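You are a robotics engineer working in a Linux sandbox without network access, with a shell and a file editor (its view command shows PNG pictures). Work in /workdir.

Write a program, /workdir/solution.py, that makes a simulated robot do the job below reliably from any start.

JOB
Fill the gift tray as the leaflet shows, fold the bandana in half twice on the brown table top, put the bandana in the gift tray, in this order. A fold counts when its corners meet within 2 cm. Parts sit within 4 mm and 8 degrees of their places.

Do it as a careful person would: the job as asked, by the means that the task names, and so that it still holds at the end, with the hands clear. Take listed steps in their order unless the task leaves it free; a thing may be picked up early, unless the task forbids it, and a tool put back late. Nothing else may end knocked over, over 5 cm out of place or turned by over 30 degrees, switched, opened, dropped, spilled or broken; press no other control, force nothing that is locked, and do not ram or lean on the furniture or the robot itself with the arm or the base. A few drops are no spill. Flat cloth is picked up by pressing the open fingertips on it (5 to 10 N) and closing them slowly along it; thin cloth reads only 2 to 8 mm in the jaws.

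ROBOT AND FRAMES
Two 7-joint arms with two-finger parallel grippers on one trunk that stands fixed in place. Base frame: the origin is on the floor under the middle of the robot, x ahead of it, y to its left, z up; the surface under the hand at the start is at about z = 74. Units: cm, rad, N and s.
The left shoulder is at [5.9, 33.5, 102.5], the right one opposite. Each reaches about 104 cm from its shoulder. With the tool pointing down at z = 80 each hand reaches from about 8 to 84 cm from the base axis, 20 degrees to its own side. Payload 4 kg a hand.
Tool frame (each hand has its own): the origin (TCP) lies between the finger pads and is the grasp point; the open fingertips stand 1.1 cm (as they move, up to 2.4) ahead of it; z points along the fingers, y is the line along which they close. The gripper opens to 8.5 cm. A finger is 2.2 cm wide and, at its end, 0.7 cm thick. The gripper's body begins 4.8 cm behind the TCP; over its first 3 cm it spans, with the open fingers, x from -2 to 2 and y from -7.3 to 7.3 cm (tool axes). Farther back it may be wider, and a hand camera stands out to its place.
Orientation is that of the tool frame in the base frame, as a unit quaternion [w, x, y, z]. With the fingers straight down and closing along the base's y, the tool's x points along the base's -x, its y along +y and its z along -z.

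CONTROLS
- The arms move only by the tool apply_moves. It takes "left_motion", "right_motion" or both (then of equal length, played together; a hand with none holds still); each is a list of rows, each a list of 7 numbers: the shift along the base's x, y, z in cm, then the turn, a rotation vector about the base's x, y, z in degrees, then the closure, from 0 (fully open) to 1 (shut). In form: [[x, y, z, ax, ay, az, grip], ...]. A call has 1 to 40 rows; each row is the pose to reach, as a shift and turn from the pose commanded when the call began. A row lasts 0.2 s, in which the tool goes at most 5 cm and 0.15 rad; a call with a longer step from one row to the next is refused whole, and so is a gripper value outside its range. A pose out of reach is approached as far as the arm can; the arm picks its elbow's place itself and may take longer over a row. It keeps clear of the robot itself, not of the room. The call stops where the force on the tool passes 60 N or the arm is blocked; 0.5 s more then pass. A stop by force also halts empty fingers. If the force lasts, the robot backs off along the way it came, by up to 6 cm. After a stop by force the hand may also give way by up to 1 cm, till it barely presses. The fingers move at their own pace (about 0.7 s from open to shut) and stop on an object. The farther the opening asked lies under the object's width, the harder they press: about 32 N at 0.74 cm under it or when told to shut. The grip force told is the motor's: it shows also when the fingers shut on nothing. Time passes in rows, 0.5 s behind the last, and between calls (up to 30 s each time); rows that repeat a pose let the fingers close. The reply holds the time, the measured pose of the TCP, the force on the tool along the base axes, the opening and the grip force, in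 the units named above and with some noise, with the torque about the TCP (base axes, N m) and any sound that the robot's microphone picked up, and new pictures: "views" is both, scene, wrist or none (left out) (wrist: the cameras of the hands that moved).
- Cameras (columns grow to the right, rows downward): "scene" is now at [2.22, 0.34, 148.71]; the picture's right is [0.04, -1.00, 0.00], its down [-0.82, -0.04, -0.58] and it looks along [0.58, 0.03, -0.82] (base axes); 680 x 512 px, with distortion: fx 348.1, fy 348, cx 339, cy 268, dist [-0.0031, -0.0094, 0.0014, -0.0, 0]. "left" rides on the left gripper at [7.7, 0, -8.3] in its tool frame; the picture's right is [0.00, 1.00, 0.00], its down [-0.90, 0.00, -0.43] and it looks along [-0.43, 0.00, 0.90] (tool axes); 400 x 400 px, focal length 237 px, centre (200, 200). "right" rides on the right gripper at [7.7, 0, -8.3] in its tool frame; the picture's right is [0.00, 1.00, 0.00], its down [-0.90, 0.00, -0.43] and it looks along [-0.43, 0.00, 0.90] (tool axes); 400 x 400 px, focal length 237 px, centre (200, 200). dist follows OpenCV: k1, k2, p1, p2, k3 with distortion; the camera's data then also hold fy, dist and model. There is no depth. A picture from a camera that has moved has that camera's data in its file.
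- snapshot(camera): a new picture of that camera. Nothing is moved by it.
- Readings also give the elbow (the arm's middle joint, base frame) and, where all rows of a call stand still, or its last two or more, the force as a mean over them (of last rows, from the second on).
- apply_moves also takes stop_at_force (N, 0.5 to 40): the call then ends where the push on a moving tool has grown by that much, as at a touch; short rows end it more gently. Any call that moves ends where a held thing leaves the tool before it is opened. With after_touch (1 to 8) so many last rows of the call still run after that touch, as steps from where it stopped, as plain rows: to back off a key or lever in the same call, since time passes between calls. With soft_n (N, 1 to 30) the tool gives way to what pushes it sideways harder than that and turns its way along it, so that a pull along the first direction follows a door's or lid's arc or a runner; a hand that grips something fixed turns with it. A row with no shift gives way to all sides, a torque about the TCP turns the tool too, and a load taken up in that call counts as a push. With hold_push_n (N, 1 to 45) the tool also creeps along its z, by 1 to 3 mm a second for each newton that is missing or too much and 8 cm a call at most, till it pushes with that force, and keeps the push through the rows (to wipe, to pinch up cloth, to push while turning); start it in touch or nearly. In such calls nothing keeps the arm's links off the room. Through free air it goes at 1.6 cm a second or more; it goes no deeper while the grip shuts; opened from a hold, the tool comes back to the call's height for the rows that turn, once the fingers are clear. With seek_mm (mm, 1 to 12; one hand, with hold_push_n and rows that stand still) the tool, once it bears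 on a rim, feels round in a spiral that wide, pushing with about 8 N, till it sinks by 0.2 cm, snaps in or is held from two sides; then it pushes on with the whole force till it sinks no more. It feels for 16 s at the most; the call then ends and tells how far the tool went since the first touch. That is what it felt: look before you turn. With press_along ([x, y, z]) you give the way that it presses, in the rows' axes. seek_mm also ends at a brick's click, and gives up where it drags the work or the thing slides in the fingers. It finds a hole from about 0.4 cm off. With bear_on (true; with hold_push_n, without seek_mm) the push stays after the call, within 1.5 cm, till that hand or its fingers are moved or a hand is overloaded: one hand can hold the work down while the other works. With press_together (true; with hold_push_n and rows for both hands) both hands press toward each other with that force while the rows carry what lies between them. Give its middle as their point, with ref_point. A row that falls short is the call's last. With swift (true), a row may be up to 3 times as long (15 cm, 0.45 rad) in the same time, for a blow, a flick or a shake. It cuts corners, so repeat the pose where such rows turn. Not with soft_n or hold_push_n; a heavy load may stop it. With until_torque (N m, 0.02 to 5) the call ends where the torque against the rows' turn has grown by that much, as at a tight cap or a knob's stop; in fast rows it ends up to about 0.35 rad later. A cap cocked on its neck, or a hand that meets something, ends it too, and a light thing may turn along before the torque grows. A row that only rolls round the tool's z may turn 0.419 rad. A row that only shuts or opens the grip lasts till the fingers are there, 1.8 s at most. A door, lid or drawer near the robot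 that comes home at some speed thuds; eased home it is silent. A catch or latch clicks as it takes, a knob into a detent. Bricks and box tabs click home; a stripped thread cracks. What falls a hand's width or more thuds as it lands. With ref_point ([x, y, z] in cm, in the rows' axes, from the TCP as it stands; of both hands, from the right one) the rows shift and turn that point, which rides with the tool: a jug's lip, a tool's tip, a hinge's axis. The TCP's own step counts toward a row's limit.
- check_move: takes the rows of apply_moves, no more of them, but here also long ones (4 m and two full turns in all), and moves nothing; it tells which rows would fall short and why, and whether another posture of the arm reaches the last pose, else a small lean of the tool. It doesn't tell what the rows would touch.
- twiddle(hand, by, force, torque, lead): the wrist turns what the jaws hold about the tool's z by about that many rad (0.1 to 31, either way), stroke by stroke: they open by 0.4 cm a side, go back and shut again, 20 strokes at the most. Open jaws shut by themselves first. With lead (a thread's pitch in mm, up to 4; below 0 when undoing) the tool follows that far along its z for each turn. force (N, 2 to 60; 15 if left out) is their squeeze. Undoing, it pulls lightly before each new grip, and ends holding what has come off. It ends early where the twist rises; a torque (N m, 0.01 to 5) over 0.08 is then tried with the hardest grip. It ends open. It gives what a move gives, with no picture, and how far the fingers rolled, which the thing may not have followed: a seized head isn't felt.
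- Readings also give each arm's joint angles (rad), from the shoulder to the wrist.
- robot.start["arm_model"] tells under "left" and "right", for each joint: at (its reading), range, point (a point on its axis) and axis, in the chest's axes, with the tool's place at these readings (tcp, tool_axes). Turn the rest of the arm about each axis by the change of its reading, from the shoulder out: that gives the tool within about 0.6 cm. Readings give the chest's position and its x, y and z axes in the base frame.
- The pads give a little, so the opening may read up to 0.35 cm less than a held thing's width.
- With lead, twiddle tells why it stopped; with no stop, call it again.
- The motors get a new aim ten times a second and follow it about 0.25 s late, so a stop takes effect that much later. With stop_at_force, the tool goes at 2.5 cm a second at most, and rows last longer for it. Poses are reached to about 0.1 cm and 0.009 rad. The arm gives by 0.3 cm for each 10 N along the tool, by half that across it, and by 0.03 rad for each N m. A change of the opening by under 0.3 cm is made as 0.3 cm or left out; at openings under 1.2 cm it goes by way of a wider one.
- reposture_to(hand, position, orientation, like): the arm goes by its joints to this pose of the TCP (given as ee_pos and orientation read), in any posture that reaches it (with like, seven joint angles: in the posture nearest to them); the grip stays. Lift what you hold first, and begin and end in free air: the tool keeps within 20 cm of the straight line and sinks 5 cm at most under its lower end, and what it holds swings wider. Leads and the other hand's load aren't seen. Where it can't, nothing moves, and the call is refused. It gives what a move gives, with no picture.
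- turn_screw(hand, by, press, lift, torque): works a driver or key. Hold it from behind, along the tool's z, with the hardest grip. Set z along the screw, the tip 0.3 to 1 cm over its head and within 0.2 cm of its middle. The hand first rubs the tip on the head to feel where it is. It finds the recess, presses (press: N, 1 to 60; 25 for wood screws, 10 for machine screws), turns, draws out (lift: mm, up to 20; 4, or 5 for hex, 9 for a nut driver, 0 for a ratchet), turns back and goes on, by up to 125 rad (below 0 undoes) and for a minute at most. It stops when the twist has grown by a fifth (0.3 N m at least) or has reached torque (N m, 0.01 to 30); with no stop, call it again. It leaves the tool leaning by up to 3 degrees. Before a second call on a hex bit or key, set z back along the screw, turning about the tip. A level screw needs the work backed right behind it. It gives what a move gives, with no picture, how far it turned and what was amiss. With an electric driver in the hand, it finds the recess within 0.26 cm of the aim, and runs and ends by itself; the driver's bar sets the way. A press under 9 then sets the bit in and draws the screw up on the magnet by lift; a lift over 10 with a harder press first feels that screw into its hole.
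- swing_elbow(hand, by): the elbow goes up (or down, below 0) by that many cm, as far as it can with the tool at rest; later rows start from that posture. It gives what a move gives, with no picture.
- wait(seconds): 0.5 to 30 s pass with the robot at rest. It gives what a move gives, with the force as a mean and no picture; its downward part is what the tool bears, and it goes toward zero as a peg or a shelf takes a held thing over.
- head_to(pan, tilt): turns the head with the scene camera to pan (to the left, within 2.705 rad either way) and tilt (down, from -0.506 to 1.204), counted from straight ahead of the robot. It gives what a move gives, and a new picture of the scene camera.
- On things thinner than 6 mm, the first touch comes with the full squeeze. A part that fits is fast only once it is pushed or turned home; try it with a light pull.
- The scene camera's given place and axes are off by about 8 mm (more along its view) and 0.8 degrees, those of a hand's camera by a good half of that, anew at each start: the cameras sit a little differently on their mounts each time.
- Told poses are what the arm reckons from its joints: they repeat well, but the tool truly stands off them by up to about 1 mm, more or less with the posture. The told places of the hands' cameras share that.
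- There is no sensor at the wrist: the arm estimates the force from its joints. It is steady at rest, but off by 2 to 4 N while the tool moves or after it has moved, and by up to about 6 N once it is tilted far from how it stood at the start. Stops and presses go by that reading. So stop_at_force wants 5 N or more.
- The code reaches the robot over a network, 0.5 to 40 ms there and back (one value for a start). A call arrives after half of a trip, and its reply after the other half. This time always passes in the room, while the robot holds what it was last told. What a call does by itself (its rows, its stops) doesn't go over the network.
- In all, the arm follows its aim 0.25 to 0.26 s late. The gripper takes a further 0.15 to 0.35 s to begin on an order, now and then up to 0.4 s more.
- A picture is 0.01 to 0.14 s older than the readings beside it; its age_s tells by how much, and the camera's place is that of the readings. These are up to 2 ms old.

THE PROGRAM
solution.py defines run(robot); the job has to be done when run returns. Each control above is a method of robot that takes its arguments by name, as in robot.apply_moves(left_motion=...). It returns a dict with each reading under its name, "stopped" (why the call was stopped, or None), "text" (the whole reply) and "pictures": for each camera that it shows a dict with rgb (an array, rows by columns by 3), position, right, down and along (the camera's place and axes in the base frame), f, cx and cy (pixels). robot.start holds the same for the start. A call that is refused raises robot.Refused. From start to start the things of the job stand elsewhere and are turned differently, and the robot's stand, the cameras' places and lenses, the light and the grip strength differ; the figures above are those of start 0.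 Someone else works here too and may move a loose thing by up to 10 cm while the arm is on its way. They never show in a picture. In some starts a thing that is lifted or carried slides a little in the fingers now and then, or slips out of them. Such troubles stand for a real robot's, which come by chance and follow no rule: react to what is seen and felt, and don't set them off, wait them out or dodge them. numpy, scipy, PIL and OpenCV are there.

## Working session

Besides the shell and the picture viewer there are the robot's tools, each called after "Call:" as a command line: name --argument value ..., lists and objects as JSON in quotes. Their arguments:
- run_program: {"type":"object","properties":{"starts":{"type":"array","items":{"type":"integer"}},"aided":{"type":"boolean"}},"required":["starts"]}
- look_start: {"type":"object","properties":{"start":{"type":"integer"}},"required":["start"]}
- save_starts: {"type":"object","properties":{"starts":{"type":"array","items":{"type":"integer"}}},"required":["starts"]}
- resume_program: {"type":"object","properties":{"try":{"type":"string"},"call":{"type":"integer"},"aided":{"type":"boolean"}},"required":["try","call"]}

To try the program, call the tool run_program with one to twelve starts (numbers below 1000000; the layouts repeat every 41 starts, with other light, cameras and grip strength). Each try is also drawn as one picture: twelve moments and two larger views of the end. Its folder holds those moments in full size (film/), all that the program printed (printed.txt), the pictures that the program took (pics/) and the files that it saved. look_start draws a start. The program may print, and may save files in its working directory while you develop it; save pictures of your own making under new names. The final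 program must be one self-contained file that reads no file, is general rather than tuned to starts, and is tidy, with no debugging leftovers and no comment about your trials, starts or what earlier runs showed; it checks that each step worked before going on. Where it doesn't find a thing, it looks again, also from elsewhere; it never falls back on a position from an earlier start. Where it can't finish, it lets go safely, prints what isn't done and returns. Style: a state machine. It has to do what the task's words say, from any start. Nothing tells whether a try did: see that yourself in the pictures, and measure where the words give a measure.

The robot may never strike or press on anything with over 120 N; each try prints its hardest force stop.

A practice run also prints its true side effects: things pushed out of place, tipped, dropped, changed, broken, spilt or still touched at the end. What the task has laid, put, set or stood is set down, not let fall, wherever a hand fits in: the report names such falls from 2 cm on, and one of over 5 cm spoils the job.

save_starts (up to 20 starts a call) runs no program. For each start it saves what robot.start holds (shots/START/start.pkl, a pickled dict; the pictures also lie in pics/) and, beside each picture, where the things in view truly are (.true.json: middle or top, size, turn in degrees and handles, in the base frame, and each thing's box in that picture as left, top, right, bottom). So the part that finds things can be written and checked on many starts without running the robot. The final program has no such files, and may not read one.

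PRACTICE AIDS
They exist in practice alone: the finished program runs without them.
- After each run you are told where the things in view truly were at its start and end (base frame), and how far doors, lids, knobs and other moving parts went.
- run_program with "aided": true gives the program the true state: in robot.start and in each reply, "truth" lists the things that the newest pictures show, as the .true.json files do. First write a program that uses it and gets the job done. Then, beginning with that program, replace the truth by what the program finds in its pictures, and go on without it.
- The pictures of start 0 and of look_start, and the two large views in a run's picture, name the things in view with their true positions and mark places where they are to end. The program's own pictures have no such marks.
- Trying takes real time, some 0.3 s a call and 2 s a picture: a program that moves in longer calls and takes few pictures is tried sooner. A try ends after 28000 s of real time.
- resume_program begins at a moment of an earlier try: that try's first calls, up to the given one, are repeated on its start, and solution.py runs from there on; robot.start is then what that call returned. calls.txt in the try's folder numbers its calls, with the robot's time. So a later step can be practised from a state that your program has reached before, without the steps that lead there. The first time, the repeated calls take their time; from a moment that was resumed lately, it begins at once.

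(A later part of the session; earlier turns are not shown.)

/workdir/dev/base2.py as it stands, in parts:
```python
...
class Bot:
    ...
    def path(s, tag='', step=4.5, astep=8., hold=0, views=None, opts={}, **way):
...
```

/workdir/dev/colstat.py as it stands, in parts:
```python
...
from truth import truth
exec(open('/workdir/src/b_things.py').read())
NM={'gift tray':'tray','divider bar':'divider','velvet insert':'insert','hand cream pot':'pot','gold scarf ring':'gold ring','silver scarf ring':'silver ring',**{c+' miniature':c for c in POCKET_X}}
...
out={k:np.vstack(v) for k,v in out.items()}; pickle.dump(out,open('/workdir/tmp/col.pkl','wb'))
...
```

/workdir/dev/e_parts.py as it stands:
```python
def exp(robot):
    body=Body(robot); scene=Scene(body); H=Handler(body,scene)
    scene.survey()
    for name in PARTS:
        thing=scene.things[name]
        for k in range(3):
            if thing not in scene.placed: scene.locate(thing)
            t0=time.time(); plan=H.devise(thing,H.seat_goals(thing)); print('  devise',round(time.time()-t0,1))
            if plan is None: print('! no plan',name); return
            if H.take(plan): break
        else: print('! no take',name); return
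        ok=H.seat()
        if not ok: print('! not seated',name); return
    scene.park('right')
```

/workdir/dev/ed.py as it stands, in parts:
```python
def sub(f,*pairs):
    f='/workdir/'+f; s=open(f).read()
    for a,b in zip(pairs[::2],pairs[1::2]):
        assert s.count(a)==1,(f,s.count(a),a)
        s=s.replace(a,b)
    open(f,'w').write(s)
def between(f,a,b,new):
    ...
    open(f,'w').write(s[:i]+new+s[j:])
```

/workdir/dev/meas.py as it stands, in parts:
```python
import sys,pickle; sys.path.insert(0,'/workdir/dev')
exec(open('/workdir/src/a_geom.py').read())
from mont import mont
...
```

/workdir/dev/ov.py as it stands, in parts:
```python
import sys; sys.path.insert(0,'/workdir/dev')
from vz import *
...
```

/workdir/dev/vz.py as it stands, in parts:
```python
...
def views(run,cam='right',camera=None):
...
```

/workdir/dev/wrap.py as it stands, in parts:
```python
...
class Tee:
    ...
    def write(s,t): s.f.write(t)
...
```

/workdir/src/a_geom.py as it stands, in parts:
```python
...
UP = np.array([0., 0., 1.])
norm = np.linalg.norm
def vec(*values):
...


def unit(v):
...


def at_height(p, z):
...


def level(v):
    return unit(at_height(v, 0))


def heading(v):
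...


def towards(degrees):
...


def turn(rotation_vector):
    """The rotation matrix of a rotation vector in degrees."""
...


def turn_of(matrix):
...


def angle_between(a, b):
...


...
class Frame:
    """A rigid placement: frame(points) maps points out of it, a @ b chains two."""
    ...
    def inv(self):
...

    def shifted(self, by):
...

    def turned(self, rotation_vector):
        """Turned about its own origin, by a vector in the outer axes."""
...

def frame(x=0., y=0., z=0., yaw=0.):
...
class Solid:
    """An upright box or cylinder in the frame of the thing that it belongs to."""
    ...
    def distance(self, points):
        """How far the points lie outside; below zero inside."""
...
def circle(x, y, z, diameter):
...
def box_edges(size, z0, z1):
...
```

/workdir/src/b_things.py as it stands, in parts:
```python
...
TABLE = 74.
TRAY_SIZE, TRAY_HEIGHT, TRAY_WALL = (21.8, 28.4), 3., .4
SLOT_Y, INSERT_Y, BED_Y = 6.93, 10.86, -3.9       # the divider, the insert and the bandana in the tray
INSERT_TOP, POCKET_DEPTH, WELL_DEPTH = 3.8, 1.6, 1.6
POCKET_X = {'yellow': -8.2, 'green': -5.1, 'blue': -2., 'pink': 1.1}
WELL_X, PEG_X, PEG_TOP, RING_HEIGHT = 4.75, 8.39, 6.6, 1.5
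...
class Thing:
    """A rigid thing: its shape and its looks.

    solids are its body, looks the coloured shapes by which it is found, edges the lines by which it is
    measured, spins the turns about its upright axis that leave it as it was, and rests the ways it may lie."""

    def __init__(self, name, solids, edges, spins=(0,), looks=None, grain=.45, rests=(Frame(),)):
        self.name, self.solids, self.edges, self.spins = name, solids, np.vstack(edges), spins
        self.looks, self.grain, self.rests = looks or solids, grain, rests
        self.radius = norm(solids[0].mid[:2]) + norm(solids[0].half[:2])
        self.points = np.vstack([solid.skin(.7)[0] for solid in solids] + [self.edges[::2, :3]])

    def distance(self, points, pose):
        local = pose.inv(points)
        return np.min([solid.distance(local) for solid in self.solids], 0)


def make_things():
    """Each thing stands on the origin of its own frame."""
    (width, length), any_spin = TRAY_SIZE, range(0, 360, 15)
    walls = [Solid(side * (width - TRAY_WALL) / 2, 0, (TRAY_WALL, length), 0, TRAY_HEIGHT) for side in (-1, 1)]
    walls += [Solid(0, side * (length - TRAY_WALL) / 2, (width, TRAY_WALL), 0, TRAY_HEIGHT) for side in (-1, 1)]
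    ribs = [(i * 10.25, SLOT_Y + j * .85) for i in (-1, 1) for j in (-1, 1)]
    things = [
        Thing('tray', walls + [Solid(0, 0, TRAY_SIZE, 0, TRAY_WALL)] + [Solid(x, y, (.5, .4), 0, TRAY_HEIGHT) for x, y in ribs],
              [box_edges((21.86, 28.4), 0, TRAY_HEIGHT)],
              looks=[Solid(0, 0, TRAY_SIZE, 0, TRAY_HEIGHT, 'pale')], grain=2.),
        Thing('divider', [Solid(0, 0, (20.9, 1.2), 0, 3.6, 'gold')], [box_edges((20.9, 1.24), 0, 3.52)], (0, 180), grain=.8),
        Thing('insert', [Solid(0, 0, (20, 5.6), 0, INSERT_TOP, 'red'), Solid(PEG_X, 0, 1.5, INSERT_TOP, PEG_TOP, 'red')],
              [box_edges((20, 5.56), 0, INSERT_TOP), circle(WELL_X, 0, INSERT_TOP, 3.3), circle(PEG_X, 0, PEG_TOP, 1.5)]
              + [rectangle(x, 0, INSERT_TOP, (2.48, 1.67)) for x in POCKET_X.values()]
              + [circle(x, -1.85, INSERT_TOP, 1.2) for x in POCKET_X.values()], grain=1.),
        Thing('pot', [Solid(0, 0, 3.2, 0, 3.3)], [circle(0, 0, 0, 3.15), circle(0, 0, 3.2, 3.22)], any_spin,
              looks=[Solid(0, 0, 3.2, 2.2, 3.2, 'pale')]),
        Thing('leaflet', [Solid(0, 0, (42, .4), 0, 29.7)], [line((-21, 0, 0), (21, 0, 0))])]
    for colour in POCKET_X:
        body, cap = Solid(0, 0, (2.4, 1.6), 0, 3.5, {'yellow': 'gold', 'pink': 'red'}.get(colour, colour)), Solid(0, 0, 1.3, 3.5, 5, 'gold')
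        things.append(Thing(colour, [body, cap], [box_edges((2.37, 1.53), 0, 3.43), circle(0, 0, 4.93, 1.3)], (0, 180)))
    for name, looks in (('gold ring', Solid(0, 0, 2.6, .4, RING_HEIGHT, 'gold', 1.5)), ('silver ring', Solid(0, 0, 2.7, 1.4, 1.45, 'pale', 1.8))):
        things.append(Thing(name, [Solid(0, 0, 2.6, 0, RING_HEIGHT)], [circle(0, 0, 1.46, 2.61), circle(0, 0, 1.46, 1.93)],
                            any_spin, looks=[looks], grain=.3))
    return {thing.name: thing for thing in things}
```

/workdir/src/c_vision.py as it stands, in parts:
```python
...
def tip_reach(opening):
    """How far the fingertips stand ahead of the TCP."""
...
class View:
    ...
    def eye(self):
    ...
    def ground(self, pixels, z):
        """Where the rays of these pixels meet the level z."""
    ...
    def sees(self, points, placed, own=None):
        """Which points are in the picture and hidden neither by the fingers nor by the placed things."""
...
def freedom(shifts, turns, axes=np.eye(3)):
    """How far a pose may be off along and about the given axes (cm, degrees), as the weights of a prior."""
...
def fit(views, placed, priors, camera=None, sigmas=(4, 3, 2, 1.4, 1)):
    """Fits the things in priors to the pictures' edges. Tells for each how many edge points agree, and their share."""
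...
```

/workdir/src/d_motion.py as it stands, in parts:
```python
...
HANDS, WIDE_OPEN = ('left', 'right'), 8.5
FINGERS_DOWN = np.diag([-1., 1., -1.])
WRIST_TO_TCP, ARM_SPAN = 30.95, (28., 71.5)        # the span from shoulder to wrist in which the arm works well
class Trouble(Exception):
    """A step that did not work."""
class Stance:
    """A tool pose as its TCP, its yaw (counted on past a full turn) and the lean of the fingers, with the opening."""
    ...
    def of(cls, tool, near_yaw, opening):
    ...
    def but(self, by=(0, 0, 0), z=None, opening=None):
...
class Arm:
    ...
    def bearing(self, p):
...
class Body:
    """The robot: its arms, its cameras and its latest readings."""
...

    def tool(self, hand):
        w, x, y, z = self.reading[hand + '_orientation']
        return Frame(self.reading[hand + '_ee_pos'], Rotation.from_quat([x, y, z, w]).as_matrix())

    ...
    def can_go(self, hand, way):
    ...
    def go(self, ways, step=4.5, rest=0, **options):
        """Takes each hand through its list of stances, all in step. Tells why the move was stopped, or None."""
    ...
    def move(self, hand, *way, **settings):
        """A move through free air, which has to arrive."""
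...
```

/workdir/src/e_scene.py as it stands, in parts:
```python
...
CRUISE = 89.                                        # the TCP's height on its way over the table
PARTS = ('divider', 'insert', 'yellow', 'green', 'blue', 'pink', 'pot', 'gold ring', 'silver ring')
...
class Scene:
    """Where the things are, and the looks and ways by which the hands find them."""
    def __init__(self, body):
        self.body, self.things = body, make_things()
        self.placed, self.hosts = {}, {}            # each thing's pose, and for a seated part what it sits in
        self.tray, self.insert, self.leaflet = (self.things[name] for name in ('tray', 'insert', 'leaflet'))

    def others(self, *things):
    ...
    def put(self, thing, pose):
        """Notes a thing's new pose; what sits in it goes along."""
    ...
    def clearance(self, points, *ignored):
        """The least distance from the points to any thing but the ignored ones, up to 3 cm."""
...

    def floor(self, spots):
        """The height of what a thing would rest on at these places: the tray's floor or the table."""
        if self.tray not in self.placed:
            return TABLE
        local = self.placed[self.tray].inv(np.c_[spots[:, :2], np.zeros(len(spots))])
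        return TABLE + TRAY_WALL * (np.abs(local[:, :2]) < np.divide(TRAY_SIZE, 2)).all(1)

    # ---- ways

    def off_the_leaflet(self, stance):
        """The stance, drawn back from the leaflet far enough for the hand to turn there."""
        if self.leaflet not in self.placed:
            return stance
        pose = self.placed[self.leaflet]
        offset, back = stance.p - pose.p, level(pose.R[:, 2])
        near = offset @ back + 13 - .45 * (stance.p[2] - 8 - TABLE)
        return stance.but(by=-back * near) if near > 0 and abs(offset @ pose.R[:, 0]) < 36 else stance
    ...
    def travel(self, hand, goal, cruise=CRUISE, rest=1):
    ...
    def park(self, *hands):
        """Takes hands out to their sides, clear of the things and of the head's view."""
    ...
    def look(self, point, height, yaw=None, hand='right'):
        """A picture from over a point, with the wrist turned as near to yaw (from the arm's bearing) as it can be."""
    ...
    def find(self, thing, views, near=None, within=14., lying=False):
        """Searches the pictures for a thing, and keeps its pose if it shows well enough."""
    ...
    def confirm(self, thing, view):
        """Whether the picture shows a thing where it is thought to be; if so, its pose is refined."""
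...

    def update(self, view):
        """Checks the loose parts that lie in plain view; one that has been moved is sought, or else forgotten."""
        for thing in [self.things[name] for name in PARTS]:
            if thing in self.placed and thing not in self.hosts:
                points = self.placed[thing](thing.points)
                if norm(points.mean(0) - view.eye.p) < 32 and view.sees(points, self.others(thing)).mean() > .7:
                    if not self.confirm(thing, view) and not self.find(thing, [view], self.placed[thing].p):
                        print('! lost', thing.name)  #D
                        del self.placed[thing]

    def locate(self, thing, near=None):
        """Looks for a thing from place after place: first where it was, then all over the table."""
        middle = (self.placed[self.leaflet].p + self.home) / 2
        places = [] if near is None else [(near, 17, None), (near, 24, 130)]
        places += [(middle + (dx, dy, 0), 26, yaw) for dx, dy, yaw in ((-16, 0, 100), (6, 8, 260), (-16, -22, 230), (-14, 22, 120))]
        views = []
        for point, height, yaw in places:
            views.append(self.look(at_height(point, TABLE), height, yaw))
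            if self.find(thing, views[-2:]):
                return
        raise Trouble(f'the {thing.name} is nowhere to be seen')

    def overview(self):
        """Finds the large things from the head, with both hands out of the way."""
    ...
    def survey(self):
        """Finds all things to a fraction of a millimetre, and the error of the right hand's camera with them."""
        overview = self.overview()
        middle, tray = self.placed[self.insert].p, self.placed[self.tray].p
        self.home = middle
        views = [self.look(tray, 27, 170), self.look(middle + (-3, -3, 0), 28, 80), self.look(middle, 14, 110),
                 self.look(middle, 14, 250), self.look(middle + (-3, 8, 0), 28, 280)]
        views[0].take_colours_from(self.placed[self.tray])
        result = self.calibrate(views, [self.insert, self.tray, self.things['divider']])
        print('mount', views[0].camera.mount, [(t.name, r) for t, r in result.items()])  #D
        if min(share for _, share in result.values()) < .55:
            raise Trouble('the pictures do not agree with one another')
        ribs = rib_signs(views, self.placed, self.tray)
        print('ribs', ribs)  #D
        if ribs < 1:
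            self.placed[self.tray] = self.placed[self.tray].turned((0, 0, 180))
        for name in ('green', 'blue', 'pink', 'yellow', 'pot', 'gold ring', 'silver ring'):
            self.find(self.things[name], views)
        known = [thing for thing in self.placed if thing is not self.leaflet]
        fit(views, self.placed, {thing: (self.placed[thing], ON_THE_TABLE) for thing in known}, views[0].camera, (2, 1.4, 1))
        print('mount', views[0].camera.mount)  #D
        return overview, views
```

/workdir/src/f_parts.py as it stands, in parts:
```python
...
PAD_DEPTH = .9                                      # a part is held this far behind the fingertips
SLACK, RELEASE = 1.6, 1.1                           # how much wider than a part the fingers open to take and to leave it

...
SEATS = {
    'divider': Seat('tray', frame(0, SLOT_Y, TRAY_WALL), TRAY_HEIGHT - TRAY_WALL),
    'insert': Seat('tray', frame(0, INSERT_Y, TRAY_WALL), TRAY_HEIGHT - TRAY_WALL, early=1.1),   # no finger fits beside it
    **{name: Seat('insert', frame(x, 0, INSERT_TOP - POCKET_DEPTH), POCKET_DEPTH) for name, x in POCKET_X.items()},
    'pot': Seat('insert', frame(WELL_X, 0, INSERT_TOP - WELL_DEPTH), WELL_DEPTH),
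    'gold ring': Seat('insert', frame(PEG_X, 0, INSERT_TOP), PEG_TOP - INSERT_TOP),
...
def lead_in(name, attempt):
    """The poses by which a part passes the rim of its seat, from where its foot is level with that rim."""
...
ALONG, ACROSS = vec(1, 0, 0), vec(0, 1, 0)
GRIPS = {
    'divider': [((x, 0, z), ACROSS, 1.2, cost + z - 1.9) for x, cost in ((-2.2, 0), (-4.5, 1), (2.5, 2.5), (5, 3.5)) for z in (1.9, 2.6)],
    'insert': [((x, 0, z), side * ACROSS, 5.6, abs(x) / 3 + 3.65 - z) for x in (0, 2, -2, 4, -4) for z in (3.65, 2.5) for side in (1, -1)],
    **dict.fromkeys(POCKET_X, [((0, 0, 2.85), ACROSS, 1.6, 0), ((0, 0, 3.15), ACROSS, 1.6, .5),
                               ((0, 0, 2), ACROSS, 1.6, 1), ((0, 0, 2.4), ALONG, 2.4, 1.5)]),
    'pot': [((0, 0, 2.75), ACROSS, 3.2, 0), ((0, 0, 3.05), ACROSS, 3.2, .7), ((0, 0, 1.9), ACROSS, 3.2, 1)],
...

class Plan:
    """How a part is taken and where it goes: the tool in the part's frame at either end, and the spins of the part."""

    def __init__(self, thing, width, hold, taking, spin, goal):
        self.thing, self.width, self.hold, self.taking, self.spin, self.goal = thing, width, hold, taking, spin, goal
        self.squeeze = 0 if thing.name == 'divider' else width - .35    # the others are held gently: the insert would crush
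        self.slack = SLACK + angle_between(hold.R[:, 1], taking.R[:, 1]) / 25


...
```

```bash
cd /workdir && cat > tmp/e.py <<'EOF'
import sys; sys.path.insert(0,'/workdir/dev')
from ed import *
sub('src/b_things.py',
"[box_edges((20.9, 1.24), 0, 3.52)], (0, 180), grain=.8),","[box_edges((20.9, 1.22), 0, 3.56)], (0, 180), grain=.8,\n              rests=[lying((90, 0, 0), .6)]),",
"looks=[Solid(0, 0, 3.2, 2.2, 3.2, 'pale')]),","looks=[Solid(0, 0, 3.2, 2.2, 3.2, 'pale')], rests=[lying((90, 0, 0), 1.6)]),",
"circle(0, 0, 4.93, 1.3)], (0, 180)))","circle(0, 0, 4.93, 1.3)], (0, 180),\n                            rests=[lying((90, 0, 0), .8), lying((0, 90, 0), 1.2)]))",
"looks=[looks], grain=.3))","looks=[looks], grain=.3, rests=[lying((90, 0, 0), 1.3)]))",
"rests=(Frame(),)):","rests=()):","looks or solids, grain, rests","looks or solids, grain, [Frame(), *rests]",
"and rests the ways it may lie.","and rests the ways it may lie\n    other than upright.",
"def make_things():",'''def lying(rotation_vector, height):
    return Frame(height * UP, turn(rotation_vector))


def make_things():''')
s=open('src/f_parts.py').read()
head=s[:s.index('class Plan:')]
open('src/f_parts.py','w').write(head+'''AS_TAKEN, SLID = ((.2, .06, .04), (.4, .5, .5)), ((.04, .06, .5), (.4, 2, .5))   # how a part may sit in the fingers


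class Plan:
    """How a part is taken and where it goes: the tool in the part's frame at either end, and the spin of the part."""

    def __init__(self, thing, width, hold, taking, spin, goal):
        self.thing, self.width, self.hold, self.taking, self.spin, self.goal = thing, width, hold, taking, spin, goal
        self.squeeze = 0 if thing.name == 'divider' else width - .35    # the others are held gently: the insert would crush
        self.opening = min(width + SLACK + angle_between(hold.R[:, 1], taking.R[:, 1]) / 25, WIDE_OPEN)


class Planner:
    """Chooses how the right hand grips a thing so that it can both take it and leave it."""

    def __init__(self, body, scene):
        self.body, self.scene, self.arm = body, scene, body.arms['right']

    def strain(self, tool):
        """How awkward a tool pose is for the arm."""
        lean, span = angle_between(tool.R[:, 2], -UP), max(self.arm.span(tool), self.arm.span(tool.shifted(7 * UP)))
        if lean > 52 or span > ARM_SPAN[1] or self.arm.span(tool) < ARM_SPAN[0]:
            return np.inf
        twist = (heading(-tool.R[:, 0]) - self.arm.bearing(tool.p)) % 360 - 180
        return (lean / 18) ** 2 + (twist / 140) ** 4 + max(span - 68, 0) / 3

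    def crowding(self, thing, pose, tool, openings):
        """How near the hand comes to the table and to other things as it goes in and out."""
        fingers, rest = (np.vstack(group) for group in zip(*map(hand_points, openings)))
        points = tool(np.vstack([fingers, rest]))
        swept = np.vstack([points, points + 2 * UP, points + 4.5 * UP, points - 2.5 * tool.R[:, 2], points - 5 * tool.R[:, 2]])
        room = min(self.scene.clearance(swept, thing), thing.distance(tool(rest), pose).min())
        return np.inf if min(room, points[:, 2].min() - TABLE) < .12 else .25 / room

    def holds(self, thing):
        """The ways to hold a thing: cost, the tool in the thing's frame, and the width between the pads."""
        upright = self.scene.placed[thing].R[2, 2] > .8
        for (point, closing, width, cost), back in itertools.product(GRIPS[thing.name], (0,) if upright else (0, .5, 1)):
            for angle in (0, 10, -10, 20, -20, 30, -30, 45, -45, 60, -60, 90, -90, 120, -120, 135, -135, 180):
                fingers = turn(closing * angle) @ -UP
                axes = np.c_[np.cross(closing, fingers), closing, fingers]
                yield cost + back, Frame(point + fingers * (PAD_DEPTH - back - tip_reach(width)), axes), width
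        if thing.name == 'insert':
            # At the end of the arm's reach the fingers lean across it: one lies on its upper edge, the other's tip on its side.
            for x, side, skew in itertools.product((0, 3, -3), (1, -1), (10, -10, 18, -18)):
                axes = turn((skew, 0, 0)) @ frame(yaw=90 - 90 * side).R @ FINGERS_DOWN
                down = PAD_DEPTH + 5.6 * np.sin(np.radians(abs(skew)))
                tips = vec(x, -2.8 * np.sign(skew), INSERT_TOP - down)
                width = 5.6 * np.cos(np.radians(skew)) + down * np.sin(np.radians(abs(skew)))
                yield 2 + abs(x) / 3, Frame(tips + axes @ (0, side * np.sign(skew) * width / 2, -tip_reach(width)), axes), width

    def takings(self, thing, hold, width):
        """The tool poses that lead to a hold, with their costs: the narrow divider squares itself to leaning fingers."""
        pivot = Frame((0, 0, tip_reach(width) - PAD_DEPTH))
        return [(hold @ pivot.turned((skew, 0, 0)) @ pivot.inv, 2 * bool(skew) + abs(skew) / 8)
                for skew in ((0, 12, -12, 22, -22, 32, -32) if thing.name == 'divider' else (0,))]

    def devise(self, thing, goals):
        """The easiest plan that takes a part to one of the goals (pose, cost); None if there is none."""
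        pose, queue, order = self.scene.placed[thing], [], itertools.count()
        for cost, hold, width in self.holds(thing):
            picks = sorted(((c + self.strain(pose @ frame(yaw=spin) @ taking), spin, taking) for spin in thing.spins
                            for taking, c in self.takings(thing, hold, width)), key=lambda entry: entry[0])
            if picks[0][0] < np.inf:
                places = sorted(((c + 1.5 * self.strain(goal @ hold), goal) for goal, c in goals), key=lambda entry: entry[0])
                heapq.heappush(queue, (cost + picks[0][0] + places[0][0], next(order), (cost, hold, width, picks, places)))
        tried = 0
        while queue and queue[0][0] < np.inf and tried < 60:
            total, _, entry = heapq.heappop(queue)
            if isinstance(entry, Plan):
                tried += 1
                if self.body.can_go('right', self.way_of(entry)):
                    print('  plan', thing.name, round(total, 1), entry.hold.p, 'lean', *[s.lean for s in self.stances(entry)], 'yaw', *[round(s.yaw) for s in self.stances(entry)])  #D
                    return entry
                continue
            cost, hold, width, picks, places = entry
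            places = [(c + self.crowding(thing, goal, goal @ hold, (width, width + RELEASE)), goal) for c, goal in places[:16] if c < np.inf]
            for c, spin, taking in picks[:16] if min(c for c, _ in places) < np.inf else []:
                plans = [(d, Plan(thing, width, hold, taking, spin, goal)) for d, goal in places if c + d < np.inf]
                if plans:
                    c += self.crowding(thing, pose, pose @ frame(yaw=spin) @ taking, (width, plans[0][1].opening))
                for d, plan in plans:
                    take, leave = self.stances(plan)
                    heapq.heappush(queue, (cost + c + d + abs(take.yaw - leave.yaw) / 400, next(order), plan))
        return None

    def stances(self, plan):
        taken = self.scene.placed[plan.thing] @ frame(yaw=plan.spin)
        return self.arm.stance(taken @ plan.taking, plan.opening), self.arm.stance(plan.goal @ plan.hold, plan.squeeze)

    def way_of(self, plan):
        take, leave = self.stances(plan)
        before = take.but(by=-7 * take.tool.R[:, 2])
        return self.scene.way(self.body.stance('right'), before) + [take] + self.scene.way(take, leave)

    def seat_goals(self, thing):
        seat = SEATS[thing.name]
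        pose = (self.scene.placed[self.scene.things[seat.host]] @ seat.pose).shifted(seat.early * UP)
        return [(pose @ frame(yaw=spin), 0) for spin in thing.spins]

    def free_goals(self, thing, rest=Frame()):
        """Free places in easy reach, on the table or in the tray, where a part may stand to be gripped anew."""
        scene, goals = self.scene, []
        spots = np.vstack([scene.table_spots, scene.placed[scene.tray]((0, BED_Y, 0))])
        for spot, z in zip(spots, scene.floor(spots)):
            cost = (norm((spot - self.arm.shoulder)[:2]) - 52) ** 2 / 80
            for yaw in range(0, 360, 30) if cost < 3 and scene.clearance(at_height(spot, TABLE + 2)[None], thing) > 2.9 else ():
                pose = frame(spot[0], spot[1], z, yaw) @ rest
                points = pose(thing.points[::3])
                room = scene.clearance(at_level(points, TABLE + 2.5), thing)
                if room > 1.5 and scene.on_bare_table(points):
                    goals.append((pose, cost + 6 / room))
        return sorted(goals, key=lambda goal: goal[1])[:72]


class Handler(Planner):
    """Picks and places rigid things with the right hand."""

    def __init__(self, body, scene):
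        super().__init__(body, scene)
        self.plan = self.grip = None                # grip: the held part in the tool frame

    def take(self, plan):
        """Looks at the part once more from close by, and grips and lifts it. False if it has to be planned anew."""
        body, scene, thing = self.body, self.scene, plan.thing
        take, expected = self.stances(plan)[0], scene.placed[thing]
        scene.travel('right', take.but(by=-7 * take.tool.R[:, 2]))
        scene.update(body.view('right'), thing)
        pose = scene.placed.get(thing)
        if pose is None or norm(pose.p - expected.p) > .7 or norm(turn_of(pose.R @ expected.R.T)) > 8:
            return False
        pose = pose @ frame(yaw=plan.spin)
        take = Stance.of(pose @ plan.taking, take.yaw, take.opening)
        body.move('right', take.but(by=-4 * take.tool.R[:, 2]))
        body.go({'right': [take]}, step=.5, rest=1, stop_at_force=7)
        tool = body.tool('right')
        if norm(tool.p - take.p) < .45:
            body.grip('right', plan.squeeze)
        print('  take', tool.p - take.p, 'width', body.width('right'), body.reading['right_grasp_force'])  #D
        if not body.holds('right') or abs(body.width('right') - plan.width + .1) > .35:
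            self.let_go(plan.opening, -take.tool.R[:, 2])
            return False
        squared = tool @ plan.taking.inv @ plan.hold
        self.plan, self.grip = plan, Frame(squared.inv(pose.p) * (1, 0, 1) + plan.hold.inv.p * ACROSS, plan.hold.R.T)
        del scene.placed[thing]
        body.move('right', body.stance('right').but(by=1.5 * UP), step=.75)
        return True

    def let_go(self, opening, away=UP):
        self.body.grip('right', opening)
        self.grip, stance = None, self.body.stance('right')
        self.body.move('right', stance.but(by=2.5 * away), stance.but(by=7 * away), step=2, rest=1)

    def inspect(self, view):
        """Measures how the part sits in the fingers: as it was, or slid down or swung about the pads since."""
        thing, tool, pose = self.plan.thing, view.tool, view.tool @ self.grip
        if not self.body.holds('right'):
            raise Trouble(f'the {thing.name} has slipped from the fingers')
        axes = np.c_[np.cross(tool.R[:, 1], UP), tool.R[:, 1], UP]

        def fitted(start, play):
            placed = {**self.scene.placed, thing: start}
            shifts, turns = play[0], np.multiply(play[1], .05 if thing.name == 'divider' else 1, where=(0, 1, 0), out=vec(*play[1]))
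            return (*fit([view], placed, {thing: (start, freedom(shifts, turns, axes))})[thing], placed[thing])

        best = fitted(pose, AS_TAKEN)
        if best[1] < .7 or norm(best[2].p - pose.p) > .2:
            pads = tool @ Frame((0, 0, tip_reach(self.plan.width) - PAD_DEPTH))
            starts = [((pads @ Frame(R=turn((0, swing, 0))) @ pads.inv @ pose).shifted(-drop * UP), abs(swing) + 10 * drop)
                      for swing in (0, 7, -7, 16, -16, 28, -28) for drop in (0, .45, .9)]
            fits = [(fitted(start, SLID), change) for start, change in starts]
            slid = max(fits, key=lambda entry: entry[0][0] * (1 - entry[1] / 150))[0]
            print('  slid?', best[:2], slid[:2])  #D
            best = slid if slid[0] > .9 * best[0] else best
        grip = self.grip  #D
        if best[1] > .55:
            self.grip = tool.inv @ best[2]
        print('  held', best[0], round(best[1], 2), self.grip.p - grip.p, turn_of(self.grip.R @ grip.R.T))  #D

    def measure(self, host):
        """Fits the held part and its host in the same picture, so that the camera's errors drop out."""
        scene, view = self.scene, self.body.view('right')
        self.inspect(view)
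        placed = {**scene.placed, self.plan.thing: view.tool @ self.grip}
        agreeing, share = fit([view], placed, {host: (placed[host], freedom((.3, .3, .05), (.1, .1, 2)))})[host]
        print('  host', agreeing, round(share, 2), placed[host].p - scene.placed[host].p, turn_of(placed[host].R @ scene.placed[host].R.T))  #D
        if agreeing >= 20 and share > .65:
            scene.put(host, placed[host])
        return share > .5

    def stance_for(self, pose):
        """The stance that has the held part at this pose."""
        return Stance.of(pose @ self.grip.inv, self.arm.stance(self.plan.goal @ self.plan.hold, 0).yaw, self.plan.squeeze)

    def touch_down(self, pose, force=6):
        """Lowers the held part on a pose until it bears. Tells how far above that pose it then is."""
        goal = self.stance_for(pose)
        self.body.go({'right': [goal.but(by=-.5 * UP)]}, step=.25, stop_at_force=force)
        return self.body.tool('right').p[2] - goal.p[2]

    def felt(self, short):
        """Takes note that the held part hangs lower than was thought."""
        self.grip = self.grip.shifted(self.body.tool('right').R.T @ (-short * UP))

    def can_leave(self, goal):
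        tool, width = goal @ self.grip.inv, self.plan.width
        return self.strain(tool) + self.crowding(self.plan.thing, goal, tool, (width, width + RELEASE)) < np.inf

    def set_down(self):
        """Stands the held part on a free place."""
        scene, plan, thing = self.scene, self.plan, self.plan.thing
        self.body.move('right', self.body.stance('right').but(z=CRUISE), rest=1)
        self.inspect(self.body.view('right'))
        goals = sorted(self.free_goals(thing), key=lambda goal: goal[1] + self.strain(goal[0] @ self.grip.inv))
        for plan.goal in [plan.goal] * (not plan.final) + [goal for goal, _ in goals]:
            above = self.stance_for(plan.goal.shifted(2.5 * UP))
            if self.can_leave(plan.goal) and self.body.can_go('right', scene.way(self.body.stance('right'), above)):
                scene.travel('right', above)
                short = self.touch_down(plan.goal)
                print('! set down', thing.name, plan.goal.p, round(short, 2))  #D
                scene.placed[thing] = plan.goal
                return self.let_go(min(plan.width + SLACK, WIDE_OPEN))
        raise Trouble(f'there is no place to set the {thing.name} down')

    def level_divider(self, spin):
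        """Presses the divider on the tray's end wall, which swings it level in the fingers and tells how low it hangs."""
        wall = self.scene.placed[self.scene.tray] @ frame(0, (TRAY_SIZE[1] - TRAY_WALL) / 2, TRAY_HEIGHT) @ spin
        self.grip = Frame(self.grip.p, self.plan.hold.R.T)
        self.scene.travel('right', self.stance_for(wall.shifted(4 * UP)))
        short = self.touch_down(wall.shifted(-.5 * UP), 9) - .5
        print('  level', round(short, 2))  #D
        self.felt(short + .05)

    def seat(self):
        """Carries the held part to its seat and sets it in. False if it is still held, and needs another grip."""
        body, scene, plan = self.body, self.scene, self.plan
        thing, seat = plan.thing, SEATS[plan.thing.name]
        host = scene.things[seat.host]
        spin, small = Frame(R=(scene.placed[host] @ seat.pose).R.T @ plan.goal.R), host is scene.insert

        def from_rim(pose):
            return (scene.placed[host] @ seat.pose).shifted(seat.depth * UP) @ spin @ pose

        for attempt in range(7 if small else 3):
            if thing.name == 'divider':
                if not attempt:
                    scene.travel('right', self.stance_for(from_rim(frame(z=10))))
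                    self.measure(host)
                self.level_divider(spin)
            if not (attempt and small):
                scene.travel('right', self.stance_for(from_rim(frame(z=4 if small else 10))))
                if not self.measure(host):
                    raise Trouble(f'the {host.name} is not where it was')
            body.move('right', self.stance_for(from_rim(frame(z=1.5 if small else 2.5))), step=2, rest=1)
            if small:
                self.measure(host)
            if not self.can_leave(from_rim(frame(z=seat.early - seat.depth))):
                print('! cannot leave', thing.name)  #D
                return False
            way = [self.stance_for(from_rim(pose)) for pose in lead_in(thing.name, attempt)]
            aside = (way[-1].p - self.stance_for(from_rim(Frame())).p) * (1, 1, 0)
            bottom = from_rim(frame(z=seat.early - seat.depth)).shifted(aside)
            if body.go({'right': way[:1]}, step=.4, rest=1, stop_at_force=6) or \\
                    body.go({'right': way[1:]}, step=.15, stop_at_force=6 if small else 14):
                short = body.tool('right').p[2] - self.stance_for(bottom).p[2]
            else:
                short = self.touch_down(bottom.shifted(.5 * bool(seat.early) * UP)) + .5 * bool(seat.early)
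                if .3 < short < .8:
                    short = self.touch_down(bottom.shifted(.5 * UP), 9) + .5
            print('  seat', thing.name, round(short, 2), body.reading['right_force'])  #D
            if short < .7:
                if not small:
                    scene.put(host, scene.placed[host].shifted(.7 * aside))
                scene.placed[thing], scene.hosts[thing] = scene.placed[host] @ seat.pose @ spin, host
                self.let_go(plan.width + RELEASE)
                return True
            print('! rim', thing.name, attempt, round(short, 2))  #D
            if small and short > seat.depth - .1:
                self.felt(short - seat.depth + .05)
            body.move('right', self.stance_for(from_rim(frame(z=1.5 if small else 4))), step=1)
        return False

    # ---- the tray

    def tray_shift(self):
        """The shortest free shift of the tray that brings all its places into easy reach; None if they are."""
        scene, pose = self.scene, self.scene.placed[self.scene.tray]
        places = pose([(POCKET_X['yellow'], INSERT_Y, 0), (PEG_X, INSERT_Y, 0)])
        outline = pose(scene.tray.edges[:, :3])

        def excess(shift):
            return norm((places + shift - self.arm.shoulder)[:, :2], axis=1).max() - EASY_REACH

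        shifts = [length * towards(angle) for length in range(1, 17) for angle in range(100, 261, 10)]
        for shift in sorted(shifts, key=lambda s: norm(s) + 4 * max(excess(s), 0)) if excess(0) > 1.5 else ():
            if min(scene.clearance(outline + t * shift, scene.tray) for t in (.25, .5, .75, 1)) > min(2.5, scene.clearance(outline, scene.tray) - .1):
                return shift
        return None

    def slide_tray(self, shift):
        """Takes the tray by a wall and slides it over the table."""
        body, scene, pose = self.body, self.scene, self.scene.placed[self.scene.tray]
        half, options = (np.array(TRAY_SIZE) - TRAY_WALL) / 2, []
        grips = [((side * half[0], y), 90) for side in (-1, 1) for y in (-10, -5, 0)]
        grips += [((x, side * half[1]), 0) for side in (-1, 1) for x in (-6, 0, 6)]
        for (point, yaw), flip in itertools.product(grips, (0, 180)):
            tool = pose @ Frame((*point, 1.3 + tip_reach(0)), frame(yaw=yaw + flip).R @ FINGERS_DOWN)
            lever = abs(np.cross(tool.p - pose.p, unit(shift))[2])
            cost = self.strain(tool) + self.strain(tool.shifted(shift)) + self.crowding(scene.tray, pose, tool, (2.4,)) + lever / 4
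            options.append((cost, self.arm.stance(tool, 2.4)))
        for cost, stance in sorted(options, key=lambda option: option[0]):
            before = stance.but(by=7 * UP)
            if cost < np.inf and body.can_go('right', scene.way(body.stance('right'), before) + [stance, stance.but(by=shift)]):
                scene.travel('right', before)
                if not scene.confirm(scene.tray, body.view('right')):
                    raise Trouble('the tray is not where it was')
                body.move('right', stance.but(by=3 * UP))
                if not body.go({'right': [stance]}, step=.5, stop_at_force=7):
                    body.grip('right', 0)
                    body.go({'right': [stance.but(by=shift, opening=0)]}, step=.8, rest=1)
                    scene.put(scene.tray, scene.placed[scene.tray].shifted((body.tool('right').p - stance.p) * (1, 1, 0)))
                self.let_go(2.4)
                return
        raise Trouble('the tray cannot be gripped')
''')
sub('src/f_parts.py',"SLACK, RELEASE","EASY_REACH = 68.                                    # from the shoulder, with the fingers straight down\nSLACK, RELEASE",
"""        self.squeeze = 0 if""","""        self.final = False                          # whether the goal is the part's seat
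        self.squeeze = 0 if""")
sub('src/a_geom.py','''def level(v):''','''def at_level(points, z):
    return np.c_[points[:, :2], np.full(len(points), z)]


def level(v):''')
sub('src/d_motion.py','''    def tool(self, hand):''','''    def holds(self, hand):
        return self.reading[hand + '_grasp_force'] > 3 and self.width(hand) > .12

    def tool(self, hand):''')
between('src/e_scene.py','    def update(self, view)','    def locate(self','''    def update(self, view, wanted=None):
        """Checks the wanted part and the loose ones in plain view; one that has been moved is sought, or else forgotten."""
        for thing in [self.things[name] for name in PARTS]:
            if thing in self.placed and thing not in self.hosts:
                points = self.placed[thing](thing.points)
                plain = norm(points.mean(0) - view.eye.p) < 32 and view.sees(points, self.others(thing)).mean() > .7
                if (plain or thing is wanted) and not self.confirm(thing, view):
                    self.last_seen[thing] = self.placed[thing].p
                    if not self.find(thing, [view], self.placed[thing].p):
                        print('! lost', thing.name)  #D
                        del self.placed[thing]

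''')
sub('src/e_scene.py',"        self.tray, self.insert, self.leaflet =","        self.last_seen = {}\n        self.tray, self.insert, self.leaflet =",
"    # ---- ways\n",'''    def on_bare_table(self, points):
        """Whether the points lie over the stretch of table that the things first took up, and off the bandana."""
        flat = points[:, :2].astype(float).tolist()
        return all(cv2.pointPolygonTest(self.table, p, False) > 0 and cv2.pointPolygonTest(self.cloth_outline, p, True) < -3 for p in flat)

    # ---- ways
''',
"        return overview, views",'''        self.map_table(overview)

    def map_table(self, overview):
        _, labels, blobs, _ = cv2.connectedComponentsWithStats(overview.cloth().astype(np.uint8))
        rows, columns = np.nonzero(labels == 1 + blobs[1:, cv2.CC_STAT_AREA].argmax())
        cloth = overview.ground(np.c_[columns, rows], TABLE)
        taken = np.vstack([cloth] + [pose(thing.points) for thing, pose in self.others(self.leaflet).items()])
        self.cloth_outline, self.table = (cv2.convexHull(points[:, :2].astype(np.float32)) for points in (cloth, taken))
        grid = np.array(list(itertools.product(range(25, 90, 3), range(-80, 30, 3), [TABLE])))
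        self.table_spots = np.array([spot for spot in grid if self.on_bare_table(spot[None])])''',
"    def locate(self, thing, near=None):","    def locate(self, thing):",
"        places = [] if near is None","        near = self.last_seen.get(thing)\n        places = [] if near is None",
"            if self.find(thing, views[-2:]):","            if self.find(thing, views[-2:], lying=near is not None):")
open('dev/e_parts.py','w').write('''def exp(robot):
    body=Body(robot); scene=Scene(body); H=Handler(body,scene)
    scene.survey()
    shift=H.tray_shift()
    if shift is not None:
        print('! shift',shift); H.slide_tray(shift); scene.confirm(scene.tray,scene.look(scene.placed[scene.tray].p,24))
    for name in PARTS:
        thing=scene.things[name]
        for k in range(7):
          try:
            if thing not in scene.placed: scene.locate(thing)
            t0=time.time(); plan=H.devise(thing,H.seat_goals(thing))
            if plan: plan.final=True
            else: plan=H.devise(thing,H.free_goals(thing))
            print('  devise',round(time.time()-t0,1))
            if plan is None: print('! no plan',name); return
            if not H.take(plan): continue
            if plan.final and H.seat(): break
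            H.set_down()
          except Trouble as e:
            print('!',str(e)[:150])
            if H.grip is None or body.holds('right'): return
            scene.last_seen[thing]=body.tool('right').p; H.grip=None; body.grip('right',8.5)
        else: print('! no take',name); return
        view=body.view('right'); host=scene.hosts[thing]; scene.confirm(host,view); seat=SEATS[name]
        if not scene.confirm(thing,view): print('! not seated',name); return
        print('  sits',name,((scene.placed[host]@seat.pose).inv@scene.placed[thing]).p)
    scene.park('right')
''')
EOF
python3 tmp/e.py && sed -i 's/shifts, turns = play\[0\], np.multiply.*/shifts, turns = play[0], np.multiply(play[1], (1, .05 if thing.name == '"'divider'"' else 1, 1))/' src/f_parts.py && sh dev/build.sh dev/e_parts.py && timeout 100 python3 dev/replay.py 016_start3 | tail -12 | cut -c1-200
```

```text
  plan divider 0.8 [-2.2   0.    3.46] lean [-0.  0.] [ 0. -0.] yaw 91 113
  devise 0.2
  confirm divider 107 0.86 [ 0.02 -0.05  0.  ]
  confirm pink 81 0.94 [ 0.01  0.07 -0.  ]
  confirm pot 48 0.94 [-0.02  0.   -0.  ]
  confirm gold ring 31 0.91 [-0.03 -0.06 -0.  ]
  confirm silver ring 38 1.0 [-0.    0.03  0.  ]
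  take [-0.02 -0.1  -0.04] width 1.2 38.0
  held 35 0.85 [ 0.01 -0.02  0.  ] [-0.05  0.   -0.21]
  host 66 0.87 [-0.01 -0.05 -0.  ] [-0.02 -0.    0.1 ]
! the right hand was stopped: the arm fell short
```

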